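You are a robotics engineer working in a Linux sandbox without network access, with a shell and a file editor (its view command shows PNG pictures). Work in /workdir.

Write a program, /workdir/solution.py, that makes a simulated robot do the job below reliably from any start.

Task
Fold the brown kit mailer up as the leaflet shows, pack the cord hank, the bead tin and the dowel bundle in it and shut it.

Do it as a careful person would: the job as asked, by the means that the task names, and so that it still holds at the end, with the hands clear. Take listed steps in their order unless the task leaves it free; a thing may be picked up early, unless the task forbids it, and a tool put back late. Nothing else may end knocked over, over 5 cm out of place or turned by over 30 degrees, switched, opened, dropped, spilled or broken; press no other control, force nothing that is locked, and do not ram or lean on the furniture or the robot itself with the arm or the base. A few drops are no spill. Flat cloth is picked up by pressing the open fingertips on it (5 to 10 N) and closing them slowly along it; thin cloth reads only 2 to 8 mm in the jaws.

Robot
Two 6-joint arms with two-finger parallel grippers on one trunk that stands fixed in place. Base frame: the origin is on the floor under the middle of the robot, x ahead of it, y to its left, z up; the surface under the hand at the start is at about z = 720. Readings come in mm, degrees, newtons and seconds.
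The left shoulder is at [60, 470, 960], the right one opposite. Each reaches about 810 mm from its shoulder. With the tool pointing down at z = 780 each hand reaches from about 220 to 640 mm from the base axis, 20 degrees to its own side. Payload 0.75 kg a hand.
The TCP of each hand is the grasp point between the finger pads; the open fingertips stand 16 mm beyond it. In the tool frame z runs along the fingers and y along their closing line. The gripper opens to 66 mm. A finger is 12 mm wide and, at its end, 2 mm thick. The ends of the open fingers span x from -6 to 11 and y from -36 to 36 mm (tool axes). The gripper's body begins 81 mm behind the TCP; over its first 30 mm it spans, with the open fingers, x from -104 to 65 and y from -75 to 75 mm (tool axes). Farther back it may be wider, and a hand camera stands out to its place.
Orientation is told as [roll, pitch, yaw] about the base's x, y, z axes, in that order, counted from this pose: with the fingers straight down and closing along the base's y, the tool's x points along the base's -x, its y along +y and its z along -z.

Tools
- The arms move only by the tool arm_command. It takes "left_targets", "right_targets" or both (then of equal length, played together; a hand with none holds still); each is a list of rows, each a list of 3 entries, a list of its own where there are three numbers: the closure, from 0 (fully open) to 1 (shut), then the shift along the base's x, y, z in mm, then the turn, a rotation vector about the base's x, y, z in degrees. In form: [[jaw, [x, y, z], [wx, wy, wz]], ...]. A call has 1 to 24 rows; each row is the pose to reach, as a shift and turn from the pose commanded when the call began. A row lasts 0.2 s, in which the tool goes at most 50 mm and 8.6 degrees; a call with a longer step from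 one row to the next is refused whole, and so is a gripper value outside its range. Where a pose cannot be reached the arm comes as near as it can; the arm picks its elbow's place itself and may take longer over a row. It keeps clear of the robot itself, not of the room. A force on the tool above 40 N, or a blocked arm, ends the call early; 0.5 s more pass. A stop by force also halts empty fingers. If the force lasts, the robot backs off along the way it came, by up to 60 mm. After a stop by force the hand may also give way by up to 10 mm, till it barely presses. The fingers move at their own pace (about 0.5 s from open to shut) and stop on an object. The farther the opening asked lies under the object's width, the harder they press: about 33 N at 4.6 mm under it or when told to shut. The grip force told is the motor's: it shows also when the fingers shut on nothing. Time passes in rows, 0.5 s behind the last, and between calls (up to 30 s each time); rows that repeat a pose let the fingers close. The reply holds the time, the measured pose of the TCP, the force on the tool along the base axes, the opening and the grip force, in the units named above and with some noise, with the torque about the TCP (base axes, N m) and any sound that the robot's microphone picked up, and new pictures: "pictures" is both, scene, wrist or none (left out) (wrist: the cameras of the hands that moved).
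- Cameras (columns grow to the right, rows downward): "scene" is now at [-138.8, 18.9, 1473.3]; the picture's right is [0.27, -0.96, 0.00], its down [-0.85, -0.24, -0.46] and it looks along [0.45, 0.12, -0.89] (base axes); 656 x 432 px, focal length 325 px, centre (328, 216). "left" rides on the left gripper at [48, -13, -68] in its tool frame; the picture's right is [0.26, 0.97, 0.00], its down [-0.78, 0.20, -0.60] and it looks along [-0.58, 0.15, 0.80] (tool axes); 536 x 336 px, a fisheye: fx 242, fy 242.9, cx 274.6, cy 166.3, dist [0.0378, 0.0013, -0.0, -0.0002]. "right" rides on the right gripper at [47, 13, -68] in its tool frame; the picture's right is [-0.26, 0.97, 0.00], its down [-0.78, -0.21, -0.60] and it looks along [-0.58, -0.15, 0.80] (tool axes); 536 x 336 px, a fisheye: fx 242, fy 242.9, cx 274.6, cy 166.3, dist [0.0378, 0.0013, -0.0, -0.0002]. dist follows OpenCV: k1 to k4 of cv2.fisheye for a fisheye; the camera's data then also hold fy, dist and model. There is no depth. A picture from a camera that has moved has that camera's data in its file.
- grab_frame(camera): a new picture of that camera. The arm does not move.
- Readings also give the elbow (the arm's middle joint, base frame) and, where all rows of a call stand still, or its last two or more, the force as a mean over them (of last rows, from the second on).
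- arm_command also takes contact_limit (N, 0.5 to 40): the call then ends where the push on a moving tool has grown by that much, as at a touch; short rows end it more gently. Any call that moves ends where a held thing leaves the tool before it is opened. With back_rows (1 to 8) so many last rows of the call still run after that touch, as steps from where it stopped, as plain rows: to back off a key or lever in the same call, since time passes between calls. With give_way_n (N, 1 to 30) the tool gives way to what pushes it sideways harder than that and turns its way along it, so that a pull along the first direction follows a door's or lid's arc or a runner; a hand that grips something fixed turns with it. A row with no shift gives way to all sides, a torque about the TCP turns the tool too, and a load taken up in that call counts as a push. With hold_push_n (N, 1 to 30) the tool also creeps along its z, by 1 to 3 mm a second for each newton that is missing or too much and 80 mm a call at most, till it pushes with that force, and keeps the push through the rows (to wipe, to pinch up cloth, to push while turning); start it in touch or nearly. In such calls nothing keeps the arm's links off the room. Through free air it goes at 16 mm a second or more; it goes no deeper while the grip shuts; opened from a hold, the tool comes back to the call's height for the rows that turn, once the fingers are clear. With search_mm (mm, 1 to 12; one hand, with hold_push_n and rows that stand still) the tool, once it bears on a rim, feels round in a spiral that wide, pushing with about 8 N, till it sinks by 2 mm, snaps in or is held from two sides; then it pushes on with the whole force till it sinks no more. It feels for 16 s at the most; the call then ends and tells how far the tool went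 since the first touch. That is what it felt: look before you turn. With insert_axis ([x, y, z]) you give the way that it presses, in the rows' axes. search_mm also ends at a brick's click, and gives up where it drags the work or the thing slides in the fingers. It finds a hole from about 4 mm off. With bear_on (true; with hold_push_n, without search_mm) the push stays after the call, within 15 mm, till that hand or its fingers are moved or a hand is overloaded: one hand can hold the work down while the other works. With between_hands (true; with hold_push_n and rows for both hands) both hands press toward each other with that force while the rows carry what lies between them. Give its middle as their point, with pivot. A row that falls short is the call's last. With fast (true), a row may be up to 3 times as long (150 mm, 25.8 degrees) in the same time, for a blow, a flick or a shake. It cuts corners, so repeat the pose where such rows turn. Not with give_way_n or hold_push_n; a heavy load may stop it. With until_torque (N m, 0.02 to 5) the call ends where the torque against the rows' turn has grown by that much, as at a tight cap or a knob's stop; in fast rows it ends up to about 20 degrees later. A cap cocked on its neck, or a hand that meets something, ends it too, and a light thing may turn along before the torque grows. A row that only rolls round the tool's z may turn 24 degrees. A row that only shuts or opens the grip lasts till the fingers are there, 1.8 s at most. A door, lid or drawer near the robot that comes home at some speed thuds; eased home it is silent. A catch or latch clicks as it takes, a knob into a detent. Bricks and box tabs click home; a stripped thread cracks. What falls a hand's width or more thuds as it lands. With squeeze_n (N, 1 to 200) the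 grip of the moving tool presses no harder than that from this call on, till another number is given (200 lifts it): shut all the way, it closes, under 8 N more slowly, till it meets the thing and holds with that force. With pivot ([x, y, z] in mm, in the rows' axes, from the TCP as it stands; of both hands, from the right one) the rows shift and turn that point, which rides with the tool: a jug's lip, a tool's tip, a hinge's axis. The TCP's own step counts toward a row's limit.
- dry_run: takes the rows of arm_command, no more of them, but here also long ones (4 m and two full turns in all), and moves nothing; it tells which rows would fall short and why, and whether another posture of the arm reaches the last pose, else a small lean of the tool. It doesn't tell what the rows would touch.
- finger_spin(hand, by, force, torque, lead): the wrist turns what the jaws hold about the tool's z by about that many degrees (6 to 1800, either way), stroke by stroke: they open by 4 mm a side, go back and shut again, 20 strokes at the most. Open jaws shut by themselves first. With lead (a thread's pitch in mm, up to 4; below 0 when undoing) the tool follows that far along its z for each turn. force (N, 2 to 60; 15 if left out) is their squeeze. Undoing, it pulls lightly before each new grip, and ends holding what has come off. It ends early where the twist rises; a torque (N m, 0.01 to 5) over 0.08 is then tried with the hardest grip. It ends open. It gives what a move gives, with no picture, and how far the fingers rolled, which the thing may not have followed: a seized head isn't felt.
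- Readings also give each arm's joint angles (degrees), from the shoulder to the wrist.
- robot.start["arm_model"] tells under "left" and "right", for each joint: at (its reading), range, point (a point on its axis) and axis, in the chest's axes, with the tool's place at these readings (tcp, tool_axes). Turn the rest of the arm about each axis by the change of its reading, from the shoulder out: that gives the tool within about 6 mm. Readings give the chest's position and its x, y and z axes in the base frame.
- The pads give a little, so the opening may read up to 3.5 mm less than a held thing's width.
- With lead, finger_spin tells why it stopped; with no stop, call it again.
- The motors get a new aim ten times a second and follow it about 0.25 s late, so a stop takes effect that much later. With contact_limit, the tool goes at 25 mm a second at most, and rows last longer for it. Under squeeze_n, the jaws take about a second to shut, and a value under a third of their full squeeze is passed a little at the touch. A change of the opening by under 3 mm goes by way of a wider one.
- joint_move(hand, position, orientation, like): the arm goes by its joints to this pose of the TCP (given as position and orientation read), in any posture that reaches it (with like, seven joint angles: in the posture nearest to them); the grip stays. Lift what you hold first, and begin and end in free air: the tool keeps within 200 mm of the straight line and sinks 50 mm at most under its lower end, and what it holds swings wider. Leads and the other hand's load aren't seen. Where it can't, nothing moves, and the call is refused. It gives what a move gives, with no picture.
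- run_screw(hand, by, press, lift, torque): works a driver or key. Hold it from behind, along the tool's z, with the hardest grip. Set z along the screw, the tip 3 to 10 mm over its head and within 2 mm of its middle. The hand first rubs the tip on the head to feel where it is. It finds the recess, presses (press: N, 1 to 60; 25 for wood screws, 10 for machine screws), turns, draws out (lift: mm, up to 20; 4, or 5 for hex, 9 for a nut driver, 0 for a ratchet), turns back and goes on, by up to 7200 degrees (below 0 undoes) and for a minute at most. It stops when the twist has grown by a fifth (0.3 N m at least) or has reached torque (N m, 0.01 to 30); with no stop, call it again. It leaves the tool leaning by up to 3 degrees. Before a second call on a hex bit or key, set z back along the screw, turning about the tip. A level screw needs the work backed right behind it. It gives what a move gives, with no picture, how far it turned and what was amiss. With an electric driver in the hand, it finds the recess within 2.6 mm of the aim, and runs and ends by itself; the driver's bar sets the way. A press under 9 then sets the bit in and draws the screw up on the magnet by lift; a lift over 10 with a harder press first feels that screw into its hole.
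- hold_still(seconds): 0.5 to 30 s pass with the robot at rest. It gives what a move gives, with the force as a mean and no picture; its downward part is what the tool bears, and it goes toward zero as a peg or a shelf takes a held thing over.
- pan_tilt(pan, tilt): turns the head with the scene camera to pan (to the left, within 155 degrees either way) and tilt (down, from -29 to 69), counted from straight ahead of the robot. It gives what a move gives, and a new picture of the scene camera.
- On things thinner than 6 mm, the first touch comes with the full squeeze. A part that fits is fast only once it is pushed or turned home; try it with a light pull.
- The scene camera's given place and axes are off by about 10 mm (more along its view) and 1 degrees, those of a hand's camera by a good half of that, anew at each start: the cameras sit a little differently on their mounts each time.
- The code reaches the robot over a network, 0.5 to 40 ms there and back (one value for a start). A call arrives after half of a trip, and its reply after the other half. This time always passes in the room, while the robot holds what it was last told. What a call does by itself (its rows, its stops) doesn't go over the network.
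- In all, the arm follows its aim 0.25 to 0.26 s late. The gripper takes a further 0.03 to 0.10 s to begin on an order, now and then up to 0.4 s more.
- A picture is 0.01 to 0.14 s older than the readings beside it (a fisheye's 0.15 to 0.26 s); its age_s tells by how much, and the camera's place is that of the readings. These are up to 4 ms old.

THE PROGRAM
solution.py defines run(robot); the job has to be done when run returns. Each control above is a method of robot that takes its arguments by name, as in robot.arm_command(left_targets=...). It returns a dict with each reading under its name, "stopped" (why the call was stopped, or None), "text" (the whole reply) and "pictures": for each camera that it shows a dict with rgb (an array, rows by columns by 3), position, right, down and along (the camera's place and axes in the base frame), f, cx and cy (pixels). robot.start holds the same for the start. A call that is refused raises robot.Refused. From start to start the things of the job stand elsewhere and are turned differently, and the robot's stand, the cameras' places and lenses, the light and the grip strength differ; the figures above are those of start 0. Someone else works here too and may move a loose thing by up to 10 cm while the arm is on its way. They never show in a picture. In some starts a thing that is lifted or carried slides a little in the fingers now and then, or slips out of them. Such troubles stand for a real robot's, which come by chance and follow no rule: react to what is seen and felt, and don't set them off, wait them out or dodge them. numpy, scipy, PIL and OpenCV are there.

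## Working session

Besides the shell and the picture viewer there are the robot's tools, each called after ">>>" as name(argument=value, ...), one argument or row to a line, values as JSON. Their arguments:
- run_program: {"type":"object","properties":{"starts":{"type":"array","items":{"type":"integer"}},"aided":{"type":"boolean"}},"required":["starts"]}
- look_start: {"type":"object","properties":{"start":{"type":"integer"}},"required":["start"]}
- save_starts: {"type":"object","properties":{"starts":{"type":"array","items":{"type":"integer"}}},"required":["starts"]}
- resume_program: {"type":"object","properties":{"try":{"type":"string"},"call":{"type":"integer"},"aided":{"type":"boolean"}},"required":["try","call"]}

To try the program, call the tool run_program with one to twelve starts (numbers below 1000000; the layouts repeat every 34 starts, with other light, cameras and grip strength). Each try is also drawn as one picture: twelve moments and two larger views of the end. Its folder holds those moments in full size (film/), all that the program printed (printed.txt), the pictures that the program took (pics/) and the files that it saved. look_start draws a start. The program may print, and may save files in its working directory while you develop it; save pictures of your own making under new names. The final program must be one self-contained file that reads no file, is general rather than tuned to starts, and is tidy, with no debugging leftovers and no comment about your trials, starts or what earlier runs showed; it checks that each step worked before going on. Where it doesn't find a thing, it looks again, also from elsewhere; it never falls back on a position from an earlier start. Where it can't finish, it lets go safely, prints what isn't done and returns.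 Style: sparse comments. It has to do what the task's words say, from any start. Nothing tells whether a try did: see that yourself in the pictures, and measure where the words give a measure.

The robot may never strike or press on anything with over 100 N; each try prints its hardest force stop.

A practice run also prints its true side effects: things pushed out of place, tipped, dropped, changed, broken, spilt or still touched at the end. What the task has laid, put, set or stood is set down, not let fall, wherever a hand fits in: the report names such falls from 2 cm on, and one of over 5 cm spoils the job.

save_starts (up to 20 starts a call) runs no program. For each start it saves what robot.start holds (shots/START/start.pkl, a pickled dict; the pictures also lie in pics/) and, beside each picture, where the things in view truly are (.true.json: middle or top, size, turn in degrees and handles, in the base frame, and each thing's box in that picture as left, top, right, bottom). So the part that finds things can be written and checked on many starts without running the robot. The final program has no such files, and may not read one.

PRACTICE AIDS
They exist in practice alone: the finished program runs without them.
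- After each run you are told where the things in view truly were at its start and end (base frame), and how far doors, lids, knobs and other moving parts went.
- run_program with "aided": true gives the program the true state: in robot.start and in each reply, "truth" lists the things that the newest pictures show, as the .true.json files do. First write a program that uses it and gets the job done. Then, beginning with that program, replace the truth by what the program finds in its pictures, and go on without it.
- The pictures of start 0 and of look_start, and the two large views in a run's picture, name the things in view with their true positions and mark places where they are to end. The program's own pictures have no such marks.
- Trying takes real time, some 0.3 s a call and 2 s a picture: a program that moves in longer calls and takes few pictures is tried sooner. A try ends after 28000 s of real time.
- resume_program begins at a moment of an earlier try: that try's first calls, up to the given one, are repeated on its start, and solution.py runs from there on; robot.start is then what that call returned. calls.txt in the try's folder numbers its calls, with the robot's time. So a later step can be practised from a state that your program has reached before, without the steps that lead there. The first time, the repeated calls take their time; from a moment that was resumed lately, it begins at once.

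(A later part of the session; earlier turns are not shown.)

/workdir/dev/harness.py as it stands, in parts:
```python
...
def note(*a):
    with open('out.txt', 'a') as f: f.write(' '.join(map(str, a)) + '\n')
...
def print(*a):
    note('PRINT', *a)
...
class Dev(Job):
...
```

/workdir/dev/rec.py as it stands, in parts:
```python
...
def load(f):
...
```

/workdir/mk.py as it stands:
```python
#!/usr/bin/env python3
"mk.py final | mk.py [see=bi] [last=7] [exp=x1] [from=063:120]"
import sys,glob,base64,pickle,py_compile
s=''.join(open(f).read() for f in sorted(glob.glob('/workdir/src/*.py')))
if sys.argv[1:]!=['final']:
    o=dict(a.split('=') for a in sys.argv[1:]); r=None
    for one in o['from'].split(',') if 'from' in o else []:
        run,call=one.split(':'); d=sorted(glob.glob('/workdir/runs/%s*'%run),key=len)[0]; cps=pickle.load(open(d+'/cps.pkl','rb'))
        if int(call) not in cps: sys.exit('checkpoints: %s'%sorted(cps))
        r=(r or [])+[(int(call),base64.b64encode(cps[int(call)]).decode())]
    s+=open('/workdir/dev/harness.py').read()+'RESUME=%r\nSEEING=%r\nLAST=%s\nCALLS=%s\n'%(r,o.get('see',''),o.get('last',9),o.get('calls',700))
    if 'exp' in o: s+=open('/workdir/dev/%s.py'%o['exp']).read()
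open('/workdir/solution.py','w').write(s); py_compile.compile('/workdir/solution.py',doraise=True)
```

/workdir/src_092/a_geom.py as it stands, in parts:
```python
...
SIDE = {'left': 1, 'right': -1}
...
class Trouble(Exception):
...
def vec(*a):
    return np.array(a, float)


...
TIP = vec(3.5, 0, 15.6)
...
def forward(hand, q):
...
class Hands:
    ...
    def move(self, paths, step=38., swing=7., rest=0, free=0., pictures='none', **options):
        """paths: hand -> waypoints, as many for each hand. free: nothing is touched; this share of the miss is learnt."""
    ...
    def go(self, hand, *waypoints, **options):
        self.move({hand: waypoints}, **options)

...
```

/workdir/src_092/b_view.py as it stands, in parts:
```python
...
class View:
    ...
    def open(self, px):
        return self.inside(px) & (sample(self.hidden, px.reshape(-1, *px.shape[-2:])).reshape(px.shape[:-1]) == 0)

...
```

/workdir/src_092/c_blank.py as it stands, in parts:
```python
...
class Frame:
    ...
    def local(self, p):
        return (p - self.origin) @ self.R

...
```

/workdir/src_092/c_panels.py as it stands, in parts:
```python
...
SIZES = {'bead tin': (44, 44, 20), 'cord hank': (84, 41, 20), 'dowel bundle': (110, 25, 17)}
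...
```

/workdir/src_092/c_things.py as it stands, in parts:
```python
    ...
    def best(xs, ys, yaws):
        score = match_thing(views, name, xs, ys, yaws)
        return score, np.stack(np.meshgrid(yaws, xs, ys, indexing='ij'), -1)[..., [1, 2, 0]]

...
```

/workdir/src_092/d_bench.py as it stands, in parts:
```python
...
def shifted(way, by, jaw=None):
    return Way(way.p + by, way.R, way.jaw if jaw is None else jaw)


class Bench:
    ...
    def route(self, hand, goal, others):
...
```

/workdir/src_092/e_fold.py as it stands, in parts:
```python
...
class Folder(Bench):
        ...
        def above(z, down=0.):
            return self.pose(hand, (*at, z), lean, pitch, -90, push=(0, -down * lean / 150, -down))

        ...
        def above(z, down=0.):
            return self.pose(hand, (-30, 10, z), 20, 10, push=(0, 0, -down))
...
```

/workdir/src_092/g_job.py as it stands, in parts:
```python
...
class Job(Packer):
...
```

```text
truly, at the end (base frame, mm): brown kit mailer left wall top middle [390.0, 82.0, 780.0], turned to 89.0 degrees (shut 90.0, open 0.0); brown kit mailer right wall top middle [395.0, -99.0, 780.0], turned to 88.9 degrees (shut 90.0, open 0.0); brown kit mailer left front ear middle [357.0, 81.0, 752.0], turned to 89.4 degrees (shut 90.0, open 0.0); brown kit mailer right front ear middle [362.0, -99.0, 752.0], turned to 89.4 degrees (shut 90.0, open 0.0); brown kit mailer left outer wall middle [390.0, 85.0, 751.0], turned to 89.5 degrees (shut 90.0, open 0.0); brown kit mailer left lid wing middle [391.0, 73.0, 756.0], turned to 92.3 degrees (shut 90.0, open 0.0); brown kit mailer left inner wall middle [390.0, 78.0, 751.0], turned to 90.3 degrees (shut 90.0, open 0.0); brown kit mailer right lid wing middle [396.0, -90.0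, 756.0], turned to 91.6 degrees (shut 90.0, open 0.0); brown kit mailer right outer wall middle [395.0, -102.0, 751.0], turned to 89.5 degrees (shut 90.0, open 0.0); brown kit mailer right inner wall middle [395.0, -95.0, 751.0], turned to 90.4 degrees (shut 90.0, open 0.0); brown kit mailer lid middle [393.0, -8.0, 777.0], turned to 91.2 degrees (shut 90.0, open 0.0); brown kit mailer front wall middle [336.0, -10.0, 750.0], turned to 83.8 degrees (shut 90.0, open 0.0); brown kit mailer tuck flap middle [341.0, -10.0, 749.0], turned to 88.2 degrees (shut 90.0, open 0.0); brown kit mailer back wall middle [446.0, -7.0, 751.0], turned to 91.3 degrees (shut 90.0, open 0.0); yellow cord peg middle [327.0, 367.0, 730.0], turned -90.0 degrees; yellow swag cord middle [239.0, 435.0, 724.0]
truly, parts that move: brown kit mailer left inner wall turns from 90 (shut) to 0 (open) degrees: 0 at the start, 0 to 108.7 on the way, 90.3 at the end; brown kit mailer left wall top turns from 90 (shut) to 0 (open) degrees: 0 at the start, -0.8 to 92.8 on the way, 89 at the end; brown kit mailer left outer wall turns from 90 (shut) to 0 (open) degrees: -0 at the start, -0.1 to 90.8 on the way, 89.5 at the end; brown kit mailer left back ear turns from 90 (shut) to 0 (open) degrees: 0 at the start, -17.8 to 143.3 on the way, 89.4 at the end; brown kit mailer left front ear turns from 90 (shut) to 0 (open) degrees: -0 at the start, -12.1 to 151.6 on the way, 89.4 at the end; brown kit mailer right outer wall turns from 90 (shut) to 0 (open) degrees: -0 at the start, -0 to 90.7 on the way, 89.5 at the end; brown kit mailer right wall top turns from 90 (shut) to 0 (open) degrees: 0 at the start, -0.9 to 92.4 on the way, 88.9 at the end; brown kit mailer right back ear turns from 90 (shut) to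 0 (open) degrees: 0 at the start, -17.8 to 138.5 on the way, 89.5 at the end
The mailer is folded, packed and shut.

start 1044: the program ran to its end; ended at 1131 s after 455 calls; force stops 0; side effects: none; picture: runs/092_start1044/film.png
truly, at the start (base frame, mm): brown kit mailer middle [319.0, -47.0, 721.0], turned -97.0 degrees; cord hank middle [490.0, 165.0, 730.0], turned -179.0 degrees; brown kit mailer inside top [323.0, -47.0, 723.0], turned -97.0 degrees; bead tin middle [565.0, 242.0, 730.0], turned -82.0 degrees; dowel bundle middle [395.0, -361.0, 728.0], turned -21.0 degrees; brown kit mailer left wall top middle [338.0, 107.0, 721.0], turned to 0.0 degrees (shut 90.0, open 0.0); brown kit mailer left outer wall middle [334.0, 75.0, 721.0], turned to -0.0 degrees (shut 90.0, open 0.0); brown kit mailer left inner wall middle [342.0, 138.0, 721.0], turned to 0.0 degrees (shut 90.0, open 0.0); brown kit mailer left back ear middle [414.0, 56.0, 721.0], turned to 0.0 degrees (shut 90.0, open 0.0); brown kit mailer left front ear middle [252.0, 76.0, 721.0], turned to -0.0 degrees (shut 90.0, open 0.0); brown kit mailer left lid wing middle [496.0, 35.0, 721.0], turned to 0.0 degrees (shut 90.0, open 0.0); brown kit mailer back wall middle [402.0, -57.0, 721.0], turned to -0.0 degrees (shut 90.0, open 0.0); brown kit mailer front wall middle [237.0, -37.0, 721.0], turned to 0.0 degrees (shut 90.0, open 0.0); brown kit mailer right outer wall middle [304.0, -169.0, 721.0], turned to -0.0 degrees (shut 90.0, open 0.0); brown kit mailer right back ear middle [386.0, -170.0, 721.0], turned to 0.0 degrees (shut 90.0, open 0.0); brown kit mailer right wall top middle [300.0, -201.0, 721.0], turned to 0.0 degrees (shut 90.0, open 0.0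)
truly, at the end (base frame, mm): brown kit mailer right wall top middle [408.0, -106.0, 780.0], turned to 89.7 degrees (shut 90.0, open 0.0); brown kit mailer left wall top middle [404.0, 75.0, 779.0], turned to 92.8 degrees (shut 90.0, open 0.0); brown kit mailer right front ear middle [375.0, -107.0, 751.0], turned to 89.4 degrees (shut 90.0, open 0.0); brown kit mailer left front ear middle [371.0, 74.0, 751.0], turned to 89.4 degrees (shut 90.0, open 0.0); brown kit mailer right outer wall middle [408.0, -109.0, 751.0], turned to 89.5 degrees (shut 90.0, open 0.0); brown kit mailer right lid wing middle [410.0, -97.0, 756.0], turned to 91.9 degrees (shut 90.0, open 0.0); brown kit mailer left outer wall middle [404.0, 78.0, 751.0], turned to 89.5 degrees (shut 90.0, open 0.0); brown kit mailer right inner wall middle [408.0, -102.0, 751.0], turned to 89.6 degrees (shut 90.0, open 0.0); brown kit mailer left lid wing middle [406.0, 65.0, 756.0], turned to 93.5 degrees (shut 90.0, open 0.0); brown kit mailer left inner wall middle [404.0, 71.0, 751.0], turned to 86.5 degrees (shut 90.0, open 0.0); brown kit mailer lid middle [407.0, -16.0, 777.0], turned to 92.5 degrees (shut 90.0, open 0.0); brown kit mailer front wall middle [349.0, -17.0, 750.0], turned to 84.6 degrees (shut 90.0, open 0.0); brown kit mailer tuck flap middle [355.0, -17.0, 749.0], turned to 86.8 degrees (shut 90.0, open 0.0); brown kit mailer back wall middle [460.0, -14.0, 751.0], turned to 90.0 degrees (shut 90.0, open 0.0); yellow cord peg middle [327.0, 367.0, 730.0], turned -90.0 degrees; yellow swag cord middle [239.0, 435.0, 724.0]
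truly, parts that move: brown kit mailer left wall top turns from 90 (shut) to 0 (open) degrees: 0 at the start, -0.7 to 96.1 on the way, 92.8 at the end; brown kit mailer left outer wall turns from 90 (shut) to 0 (open) degrees: -0 at the start, -0.7 to 90.5 on the way, 89.5 at the end; brown kit mailer left inner wall turns from 90 (shut) to 0 (open) degrees: 0 at the start, 0 to 108.2 on the way, 86.5 at the end; brown kit mailer left back ear turns from 90 (shut) to 0 (open) degrees: 0 at the start, -18.6 to 149.3 on the way, 89.5 at the end; brown kit mailer left front ear turns from 90 (shut) to 0 (open) degrees: -0 at the start, -14.5 to 147 on the way, 89.4 at the end; brown kit mailer left lid wing turns from 90 (shut) to 0 (open) degrees: 0 at the start, -1.7 to 157.6 on the way, 93.5 at the end; brown kit mailer back wall turns from 90 (shut) to 0 (open) degrees: -0 at the start, -0.1 to 95.1 on the way, 90 at the end; brown kit mailer front wall turns from 90 (shut) to 0 (open) degrees: 0 at the start, 0 to 143.3 on the way, 84.6 at the end
move the cord hank out of the way: the cord hank is not in the fingers
The mailer is folded, packed and shut.

start 1047: the program ran to its end; ended at 1222 s after 474 calls; force stops 0; side effects: none; picture: runs/092_start1047/film.png
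truly, at the start (base frame, mm): brown kit mailer middle [324.0, 98.0, 721.0], turned -89.0 degrees; cord hank middle [582.0, 289.0, 730.0], turned 117.0 degrees; brown kit mailer inside top [328.0, 98.0, 723.0], turned -89.0 degrees; bead tin middle [391.0, 367.0, 730.0], turned -117.0 degrees; dowel bundle middle [530.0, -124.0, 728.0], turned 70.0 degrees; brown kit mailer right outer wall middle [326.0, -24.0, 721.0], turned to -0.0 degrees (shut 90.0, open 0.0); brown kit mailer right back ear middle [408.0, -14.0, 721.0], turned to 0.0 degrees (shut 90.0, open 0.0); brown kit mailer right wall top middle [327.0, -57.0, 721.0], turned to 0.0 degrees (shut 90.0, open 0.0); brown kit mailer right inner wall middle [328.0, -88.0, 721.0], turned to 0.0 degrees (shut 90.0, open 0.0); brown kit mailer right front ear middle [245.0, -17.0, 721.0], turned to -0.0 degrees (shut 90.0, open 0.0); brown kit mailer back wall middle [408.0, 100.0, 721.0], turned to -0.0 degrees (shut 90.0, open 0.0); brown kit mailer front wall middle [242.0, 97.0, 721.0], turned to 0.0 degrees (shut 90.0, open 0.0); brown kit mailer right lid wing middle [491.0, -2.0, 721.0], turned to 0.0 degrees (shut 90.0, open 0.0); brown kit mailer lid middle [489.0, 101.0, 721.0], turned to -0.0 degrees (shut 90.0, open 0.0); brown kit mailer left inner wall middle [321.0, 285.0, 721.0], turned to 0.0 degrees (shut 90.0, open 0.0); brown kit mailer left wall top middle [322.0, 253.0, 721.0], turned to 0.0 degrees (shut 90.0, open 0.0)
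truly, at the end (base frame, mm): brown kit mailer left wall top middle [401.0, 113.0, 779.0], turned to 93.1 degrees (shut 90.0, open 0.0); brown kit mailer right wall top middle [398.0, -68.0, 780.0], turned to 89.2 degrees (shut 90.0, open 0.0); brown kit mailer left front ear middle [369.0, 113.0, 751.0], turned to 89.4 degrees (shut 90.0, open 0.0); brown kit mailer right front ear middle [365.0, -67.0, 751.0], turned to 89.5 degrees (shut 90.0, open 0.0); brown kit mailer left outer wall middle [402.0, 116.0, 751.0], turned to 89.5 degrees (shut 90.0, open 0.0); brown kit mailer left lid wing middle [402.0, 103.0, 756.0], turned to 92.4 degrees (shut 90.0, open 0.0); brown kit mailer left inner wall middle [401.0, 109.0, 751.0], turned to 86.1 degrees (shut 90.0, open 0.0); brown kit mailer right outer wall middle [398.0, -71.0, 751.0], turned to 89.5 degrees (shut 90.0, open 0.0); brown kit mailer right lid wing middle [398.0, -58.0, 756.0], turned to 94.0 degrees (shut 90.0, open 0.0); brown kit mailer right inner wall middle [398.0, -64.0, 751.0], turned to 90.1 degrees (shut 90.0, open 0.0); brown kit mailer lid middle [400.0, 22.0, 777.0], turned to 91.2 degrees (shut 90.0, open 0.0); brown kit mailer front wall middle [343.0, 24.0, 750.0], turned to 84.7 degrees (shut 90.0, open 0.0); brown kit mailer tuck flap middle [348.0, 23.0, 749.0], turned to 88.2 degrees (shut 90.0, open 0.0); brown kit mailer back wall middle [453.0, 21.0, 751.0], turned to 91.3 degrees (shut 90.0, open 0.0); yellow cord peg middle [377.0, 467.0, 730.0], turned -90.0 degrees; yellow swag cord middle [289.0, 535.0, 724.0]
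truly, parts that move: brown kit mailer right outer wall turns from 90 (shut) to 0 (open) degrees: -0 at the start, -1.9 to 90.5 on the way, 89.5 at the end; brown kit mailer right back ear turns from 90 (shut) to 0 (open) degrees: 0 at the start, -19.9 to 143.8 on the way, 89.5 at the end; brown kit mailer right wall top turns from 90 (shut) to 0 (open) degrees: 0 at the start, -0.7 to 98.5 on the way, 89.2 at the end; brown kit mailer right inner wall turns from 90 (shut) to 0 (open) degrees: 0 at the start, 0 to 109.4 on the way, 90.1 at the end; brown kit mailer right front ear turns from 90 (shut) to 0 (open) degrees: -0 at the start, -17.7 to 152.4 on the way, 89.5 at the end; brown kit mailer back wall turns from 90 (shut) to 0 (open) degrees: -0 at the start, -0 to 95.2 on the way, 91.3 at the end; brown kit mailer front wall turns from 90 (shut) to 0 (open) degrees: 0 at the start, 0 to 143.9 on the way, 84.7 at the end; brown kit mailer right lid wing turns from 90 (shut) to 0 (open) degrees: 0 at the start, -15.5 to 158.4 on the way, 94 at the end
The mailer is folded, packed and shut.

start 1048: the program ran to its end; ended at 1254 s after 545 calls; force stops 0; side effects: none; picture: runs/092_start1048/film.png
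truly, at the start (base frame, mm): brown kit mailer middle [326.0, 22.0, 721.0], turned -55.0 degrees; cord hank middle [483.0, 303.0, 730.0], turned -61.0 degrees; brown kit mailer inside top [330.0, 24.0, 723.0], turned -55.0 degrees; bead tin middle [403.0, 270.0, 730.0], turned 175.0 degrees; dowel bundle middle [526.0, -211.0, 728.0], turned -119.0 degrees; brown kit mailer left lid wing middle [402.0, 202.0, 721.0], turned to 0.0 degrees (shut 90.0, open 0.0); brown kit mailer left back ear middle [328.0, 162.0, 721.0], turned to 0.0 degrees (shut 90.0, open 0.0); brown kit mailer left wall top middle [237.0, 149.0, 721.0], turned to 0.0 degrees (shut 90.0, open 0.0); brown kit mailer left inner wall middle [219.0, 175.0, 721.0], turned to 0.0 degrees (shut 90.0, open 0.0); brown kit mailer front wall middle [259.0, -26.0, 721.0], turned to 0.0 degrees (shut 90.0, open 0.0); brown kit mailer left outer wall middle [256.0, 122.0, 721.0], turned to -0.0 degrees (shut 90.0, open 0.0); brown kit mailer right front ear middle [325.0, -118.0, 721.0], turned to -0.0 degrees (shut 90.0, open 0.0); yellow cord peg middle [327.0, 417.0, 730.0], turned -90.0 degrees; brown kit mailer lid middle [461.0, 117.0, 721.0], turned to -0.0 degrees (shut 90.0, open 0.0); brown kit mailer back wall middle [394.0, 70.0, 721.0], turned to -0.0 degrees (shut 90.0, open 0.0); brown kit mailer right outer wall middle [397.0, -78.0, 721.0], turned to -0.0 degrees (shut 90.0, open 0.0)
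truly, at the end (base frame, mm): brown kit mailer right wall top middle [389.0, -94.0, 780.0], turned to 88.4 degrees (shut 90.0, open 0.0); brown kit mailer left wall top middle [409.0, 85.0, 779.0], turned to 92.5 degrees (shut 90.0, open 0.0); brown kit mailer right front ear middle [356.0, -90.0, 751.0], turned to 89.4 degrees (shut 90.0, open 0.0); brown kit mailer left front ear middle [376.0, 89.0, 751.0], turned to 89.4 degrees (shut 90.0, open 0.0); brown kit mailer right outer wall middle [389.0, -97.0, 751.0], turned to 89.5 degrees (shut 90.0, open 0.0); brown kit mailer right lid wing middle [391.0, -84.0, 756.0], turned to 94.7 degrees (shut 90.0, open 0.0); brown kit mailer right inner wall middle [389.0, -90.0, 751.0], turned to 90.9 degrees (shut 90.0, open 0.0); brown kit mailer left lid wing middle [408.0, 76.0, 756.0], turned to 93.6 degrees (shut 90.0, open 0.0); brown kit mailer left outer wall middle [409.0, 89.0, 751.0], turned to 89.5 degrees (shut 90.0, open 0.0); brown kit mailer left inner wall middle [408.0, 81.0, 751.0], turned to 86.8 degrees (shut 90.0, open 0.0); brown kit mailer lid middle [399.0, -4.0, 777.0], turned to 91.2 degrees (shut 90.0, open 0.0); brown kit mailer front wall middle [342.0, 2.0, 750.0], turned to 84.4 degrees (shut 90.0, open 0.0); brown kit mailer tuck flap middle [348.0, 1.0, 749.0], turned to 88.2 degrees (shut 90.0, open 0.0); brown kit mailer back wall middle [452.0, -10.0, 751.0], turned to 91.3 degrees (shut 90.0, open 0.0); yellow cord peg middle [327.0, 417.0, 730.0], turned -90.0 degrees; green cord peg middle [492.0, 468.0, 730.0], turned -90.0 degrees
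truly, parts that move: brown kit mailer left lid wing turns from 90 (shut) to 0 (open) degrees: 0 at the start, -0.5 to 157.9 on the way, 93.6 at the end; brown kit mailer left back ear turns from 90 (shut) to 0 (open) degrees: 0 at the start, -18.5 to 149.3 on the way, 89.5 at the end; brown kit mailer left wall top turns from 90 (shut) to 0 (open) degrees: 0 at the start, -0.9 to 95.1 on the way, 92.5 at the end; brown kit mailer left inner wall turns from 90 (shut) to 0 (open) degrees: 0 at the start, 0 to 108.4 on the way, 86.8 at the end; brown kit mailer front wall turns from 90 (shut) to 0 (open) degrees: 0 at the start, 0 to 142.7 on the way, 84.4 at the end; brown kit mailer left outer wall turns from 90 (shut) to 0 (open) degrees: -0 at the start, -0.6 to 90.6 on the way, 89.5 at the end; brown kit mailer right front ear turns from 90 (shut) to 0 (open) degrees: -0 at the start, -14.8 to 155 on the way, 89.4 at the end; brown kit mailer lid turns from 90 (shut) to 0 (open) degrees: -0 at the start, -5.3 to 91.2 on the way, 91.2 at the end
lift the lid: a flap slid off the right fingertip
The mailer is folded, packed and shut.

start 1052: the program ran to its end; ended at 1172 s after 478 calls; force stops 0; side effects: none; picture: runs/092_start1052/film.png
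truly, at the start (base frame, mm): brown kit mailer middle [333.0, -71.0, 721.0], turned -61.0 degrees; cord hank middle [580.0, 199.0, 730.0], turned -103.0 degrees; brown kit mailer inside top [336.0, -69.0, 723.0], turned -61.0 degrees; bead tin middle [309.0, 169.0, 730.0], turned 80.0 degrees; dowel bundle middle [518.0, -376.0, 728.0], turned -107.0 degrees; brown kit mailer right inner wall middle [425.0, -234.0, 721.0], turned to 0.0 degrees (shut 90.0, open 0.0); brown kit mailer right wall top middle [409.0, -206.0, 721.0], turned to 0.0 degrees (shut 90.0, open 0.0); brown kit mailer right outer wall middle [393.0, -178.0, 721.0], turned to -0.0 degrees (shut 90.0, open 0.0); brown kit mailer left lid wing middle [426.0, 100.0, 721.0], turned to 0.0 degrees (shut 90.0, open 0.0); brown kit mailer left back ear middle [348.0, 68.0, 721.0], turned to 0.0 degrees (shut 90.0, open 0.0); yellow cord peg middle [377.0, 267.0, 730.0], turned -90.0 degrees; brown kit mailer right back ear middle [460.0, -130.0, 721.0], turned to 0.0 degrees (shut 90.0, open 0.0); brown kit mailer right front ear middle [318.0, -210.0, 721.0], turned to -0.0 degrees (shut 90.0, open 0.0); brown kit mailer left wall top middle [257.0, 63.0, 721.0], turned to 0.0 degrees (shut 90.0, open 0.0); brown kit mailer left inner wall middle [241.0, 91.0, 721.0], turned to 0.0 degrees (shut 90.0, open 0.0); brown kit mailer left outer wall middle [273.0, 35.0, 721.0], turned to -0.0 degrees (shut 90.0, open 0.0)
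truly, at the end (base frame, mm): brown kit mailer right wall top middle [401.0, -112.0, 780.0], turned to 87.9 degrees (shut 90.0, open 0.0); brown kit mailer left wall top middle [401.0, 68.0, 780.0], turned to 88.0 degrees (shut 90.0, open 0.0); brown kit mailer right front ear middle [367.0, -112.0, 752.0], turned to 89.4 degrees (shut 90.0, open 0.0); brown kit mailer left front ear middle [368.0, 68.0, 752.0], turned to 89.4 degrees (shut 90.0, open 0.0); brown kit mailer right outer wall middle [401.0, -116.0, 751.0], turned to 89.5 degrees (shut 90.0, open 0.0); brown kit mailer right lid wing middle [402.0, -104.0, 756.0], turned to 91.4 degrees (shut 90.0, open 0.0); brown kit mailer right inner wall middle [401.0, -109.0, 751.0], turned to 91.4 degrees (shut 90.0, open 0.0); brown kit mailer left lid wing middle [402.0, 60.0, 756.0], turned to 88.9 degrees (shut 90.0, open 0.0); brown kit mailer left outer wall middle [401.0, 71.0, 751.0], turned to 89.5 degrees (shut 90.0, open 0.0); brown kit mailer left inner wall middle [401.0, 64.0, 751.0], turned to 91.3 degrees (shut 90.0, open 0.0); brown kit mailer lid middle [401.0, -22.0, 777.0], turned to 91.3 degrees (shut 90.0, open 0.0); brown kit mailer front wall middle [344.0, -22.0, 750.0], turned to 83.8 degrees (shut 90.0, open 0.0); brown kit mailer tuck flap middle [350.0, -22.0, 749.0], turned to 88.1 degrees (shut 90.0, open 0.0); yellow cord peg middle [377.0, 266.0, 730.0], turned -90.0 degrees; brown kit mailer back wall middle [454.0, -22.0, 751.0], turned to 91.2 degrees (shut 90.0, open 0.0); yellow swag cord middle [289.0, 335.0, 724.0]
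truly, parts that move: brown kit mailer right inner wall turns from 90 (shut) to 0 (open) degrees: 0 at the start, 0 to 109.7 on the way, 91.4 at the end; brown kit mailer right wall top turns from 90 (shut) to 0 (open) degrees: 0 at the start, -0.8 to 91.4 on the way, 87.9 at the end; brown kit mailer right outer wall turns from 90 (shut) to 0 (open) degrees: -0 at the start, -0 to 90.9 on the way, 89.5 at the end; brown kit mailer left lid wing turns from 90 (shut) to 0 (open) degrees: 0 at the start, 0 to 149.4 on the way, 88.9 at the end; brown kit mailer left back ear turns from 90 (shut) to 0 (open) degrees: 0 at the start, -16.8 to 141.5 on the way, 89.5 at the end; brown kit mailer right back ear turns from 90 (shut) to 0 (open) degrees: 0 at the start, -16.8 to 141.4 on the way, 89.4 at the end; brown kit mailer right front ear turns from 90 (shut) to 0 (open) degrees: -0 at the start, -9.8 to 154.3 on the way, 89.4 at the end; brown kit mailer left wall top turns from 90 (shut) to 0 (open) degrees: 0 at the start, -1.1 to 91.3 on the way, 88 at the end
move the bead tin out of the way: the bead tin is not in the fingers
The mailer is folded, packed and shut.
```

```bash
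cd /workdir && cp solution.py tmp/final_092.py && cat > dev/ends.py <<'E'
# for each try of a run: the left hand's view of the open box before the lid comes down, and of the shut box
import sys,glob,cv2,numpy as np
tiles=[]
for d in sorted(glob.glob('/workdir/runs/%s_*'%sys.argv[1])):
    L=sorted(glob.glob(d+'/pics/*_left.png'),key=lambda f:int(f.split('/')[-1].split('_')[0]))
    R=sorted(glob.glob(d+'/pics/*_right.png'),key=lambda f:int(f.split('/')[-1].split('_')[0]))
    ims=[cv2.imread(f)[20:250,130:400] for f in (L[-2],R[-2],L[-1])]
    ims=[np.uint8(255*np.clip(i/np.percentile(i,97),0,1)**.7) for i in ims]
    t=np.hstack(ims); cv2.putText(t,d.split('start')[-1],(4,20),0,.7,(0,255,255),2); tiles.append(t)
while len(tiles)%2: tiles.append(tiles[0]*0)
cv2.imwrite('/workdir/tmp/ends_%s.png'%sys.argv[1],np.vstack([np.hstack(tiles[i:i+2]) for i in range(0,len(tiles),2)]))
E
python3 dev/ends.py 092
```

```text
(no output)
```

View /workdir/tmp/ends_092.png

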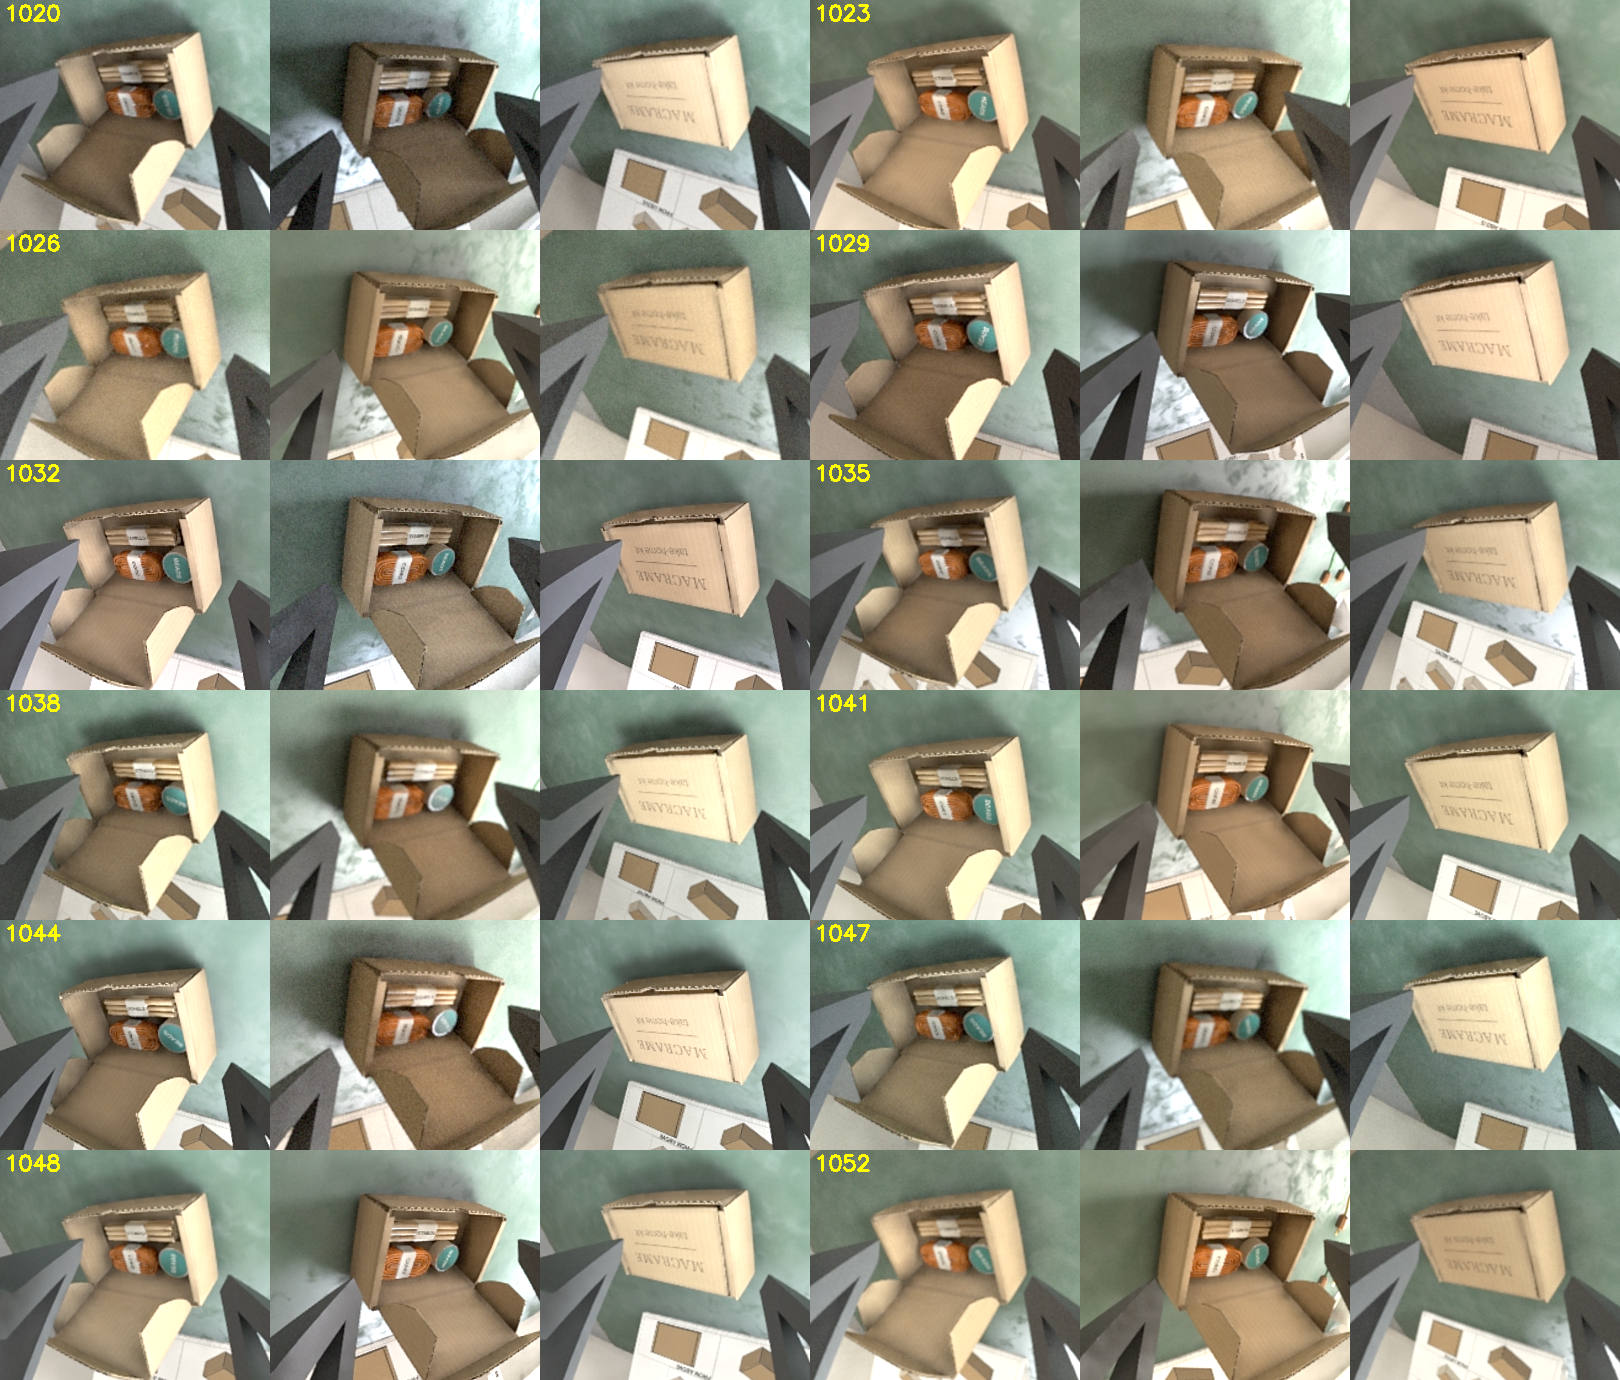

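```bash
cd /workdir && cat > dev/held.py <<'E'
# jumps of loose things while not held, and their shift in the fingers while held
import sys,pickle,glob,zlib
exec(''.join(open(f).read() for f in sorted(glob.glob('/workdir/src/*.py'))))
np.set_printoptions(precision=0,suppress=True,linewidth=200)
for run in sys.argv[1:]:
  for d in sorted(glob.glob('/workdir/runs/%s_*'%run)):
    try: L=pickle.load(open(d+'/log.pkl','rb')); cps=pickle.load(open(d+'/cps.pkl','rb'))
    except Exception: continue
    st=pickle.loads(zlib.decompress(cps[min(cps)])); off={h:st['arms'][h]['offset'] for h in SIDE}; shift=st['shift']
    last={}; first={}; out=[]
    for e in L:
        if not e['joints'] or not e['tips']: continue
        for n in SIZES:
            t=e['truth'].get(n)
            if not t: continue
            c=vec(*t['centre'])+(*shift[:2],0); best=None
            for h in SIDE:
                p,R=forward(h,e['joints'][h]['q']+off[h]); rel=R.T@(c-p-R@TIP)
                if best is None or np.linalg.norm(rel)<np.linalg.norm(best[0]): best=rel,e['tips'][h][3]
            rel,gap=best; held=np.linalg.norm(rel)<30 and abs(gap-SIZES[n][1])<4
            if held:
                first.setdefault(n,rel)
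                if np.linalg.norm(rel-first[n])>6.5: out.append('%d %s slid %s'%(e['n'],n[:4],rel-first[n])); first[n]=rel
            else:
                if n in last and n not in first and np.linalg.norm(c-last[n])>25: out.append('%d %s JUMP %.0f hand %.0f away'%(e['n'],n[:4],np.linalg.norm(c-last[n]),lastrel[n]))
                first.pop(n,None)
            last[n]=c; lastrel=globals().setdefault('lastrel',{}); lastrel[n]=np.linalg.norm(rel)
    if out: print(d[14:],'; '.join(out))
E
python3 dev/held.py 084 086 087; python3 dev/lg.py 087_start327 345 351 'bt' | cut -c1-150;  python3 dev/lg.py 087_start325 21 26 'db' | cut -c1-150
```

```text
084_start34 366 dowe slid [ 3. -6.  0.]
084_start38 416 bead JUMP 38 hand 116 away; 416 cord JUMP 37 hand 94 away; 416 dowe JUMP 36 hand 61 away
084_start41 42 cord slid [-12.   4.   0.]; 43 cord slid [13.  3. -0.]; 351 cord slid [3. 8. 1.]
084_start45 27 dowe slid [8. 0. 0.]; 447 dowe slid [ 0. -7.  2.]
084_start48 333 cord slid [ 6. -1.  3.]; 348 bead slid [ 6. -1.  4.]
084_start57 335 cord slid [-3.  3.  5.]
084_start66 368 cord slid [-2.  8. -1.]; 382 bead slid [ -2. -10.   0.]; 397 dowe slid [ -9. -10.   1.]
086_start190 392 cord slid [-6.  4.  4.]
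086_start201 28 dowe slid [-6.  9.  0.]; 29 dowe slid [10. -3. -0.]
086_start203 397 cord slid [ 3. -6. -4.]; 423 dowe slid [ 2. -7.  1.]
086_start206 38 cord slid [-14.   7.  -0.]; 39 cord slid [15.  0.  1.]; 356 cord slid [5. 8. 1.]
086_start207 375 dowe slid [ 4. -5.  2.]
086_start209 23 dowe JUMP 54 hand 34 away; 363 cord slid [-6. -2.  1.]
086_start214 328 cord slid [2. 7. 2.]
086_start216 27 dowe slid [-3.  7.  0.]; 28 dowe slid [ 9. -2. -1.]
086_start66 379 cord slid [-3.  9. -1.]; 393 bead slid [-6.  9.  0.]; 406 dowe slid [ -9. -11.  -4.]
087_start322 28 dowe slid [-5. -4.  0.]
087_start323 34 bead JUMP 51 hand 64 away; 412 bead JUMP 32 hand 110 away; 412 cord JUMP 36 hand 91 away; 412 dowe JUMP 32 hand 57 away
087_start324 332 cord slid [6. 3. 2.]
087_start325 23 dowe JUMP 58 hand 67 away
087_start327 349 bead JUMP 39 hand 32 away
087_start328 380 dowe slid [-11.   3.   3.]
087_start330 344 bead slid [6. 3. 4.]
087_start331 43 cord JUMP 58 hand 96 away
087_start332 342 cord JUMP 99 hand 65 away
087_start333 348 cord slid [ 5. -3.  3.]
087_start335 380 cord slid [3. 5. 3.]
345 travel:1011 R(-79 -252 176.4)e(1 1 -1)f(7 3 -3)g66 box 384 -13 721 3/0
346 travel:1011 L(183 298 105.1)e(0 -1 0)f(-15 5 0)g66 box 384 -13 721 3/0 bt=(563, 276, 730, 22, 0)
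347 travel:1011 L(192 282 74.7)e(1 -1 -0)f(-15 6 1)g66 box 384 -13 721 3/0 bt=(563, 276, 730, 22, 0)
348 take:1695 L(191 283 38.7)e(-0 -1 2)f(2 -1 3)g66 box 384 -13 721 3/0 bt=(565, 293, 730, 23, 0)
349 take:1696 L(189 283 3.8)e(-2 -0 -1)f(-10 4 4)g66 box 384 -13 721 3/0 bt=(570, 332, 730, 23, 0)
350 take:1697 L(191 283 3.3)e(-1 -1 -2)f(-14 5 3)g26 box 384 -13 721 3/0 bt=(570, 332, 730, 23, 0)
351 withdraw:1068 L(192 283 72.4)e(1 1 -1)f(2 -1 -5)g48 box 384 -13 721 3/0 bt=(570, 332, 730, 23, 0)
21 travel:1011 R(164 -239 103.9)e(-1 1 -1)f(1 1 4)g66 box 298 55 722 -26/0 db=(344, -212, 728, 89, 0)
22 travel:1011 R(155 -220 75.2)e(-1 -0 0)f(-3 -8 2)g49 box 298 55 722 -26/0 db=(344, -212, 728, 89, 0)
23 take:1695 R(155 -219 36.6)e(-0 0 -0)f(-0 0 4)g49 box 298 55 722 -26/0 db=(294, -183, 728, 89, 0)
24 take:1696 R(155 -220 5.6)e(-1 -1 1)f(-2 -4 4)g49 box 298 55 722 -26/0 db=(293, -182, 728, 89, 0)
25 take:1697 R(156 -217 5.1)e(0 2 0)f(0 1 3)g0 box 298 55 722 -26/0 db=(293, -182, 728, 89, 0)
26 withdraw:1068 L(-30 346 308.2)e(-2 0 -1)f(1 -0 -6)g66 box 298 55 722 -26/0 db=(293, -182, 728, 89, 0)
```

```bash
cd /workdir && cat > dev/x21.py <<'E'
# practice only: lets go of each thing once on its way to the box, and breaks off the first shutting
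_put, _roof = Job.put, Job.roof
def put(s, hand, name, way, above):
    if s.stage == 5 and above[2] > 60 and name not in s.dropped:
        s.dropped = s.dropped + (name,)
        rng = np.random.default_rng(int(abs(s.box.x * 1e4)) + len(s.dropped))
        path = s.route(hand, shifted(way, above), [])
        k = int(len(path) * rng.uniform(.15, 1.1)) + 1
        s.hands.move({hand: path[:k]}, step=48, swing=8.4)
        here = s.hands[hand].here(); note('LET GO', name, s.box.local(here.p))
        s.hands.go(hand, here._replace(jaw=s.hands[hand].gap + 10), rest=2)
        s.hands.go(hand, here._replace(jaw=0), rest=6)
        raise Trouble('let go')
    _put(s, hand, name, way, above)
def roof(s, hand, slope, *a):
    if 'lid' not in s.dropped and slope == (70, 55, 42, 32, 20)[int(s.stands[0].x * 1e3 + s.shift[0] * 1e3) % 4 + 1]:
        s.dropped = s.dropped + ('lid',); note('BREAK OFF', slope)
        raise Trouble('broken off')
    return _roof(s, hand, slope, *a)
Dev.put, Dev.roof, Dev.dropped = put, roof, ()
E
./mk.py exp=x21 calls=900
```

```text
(no output)
```

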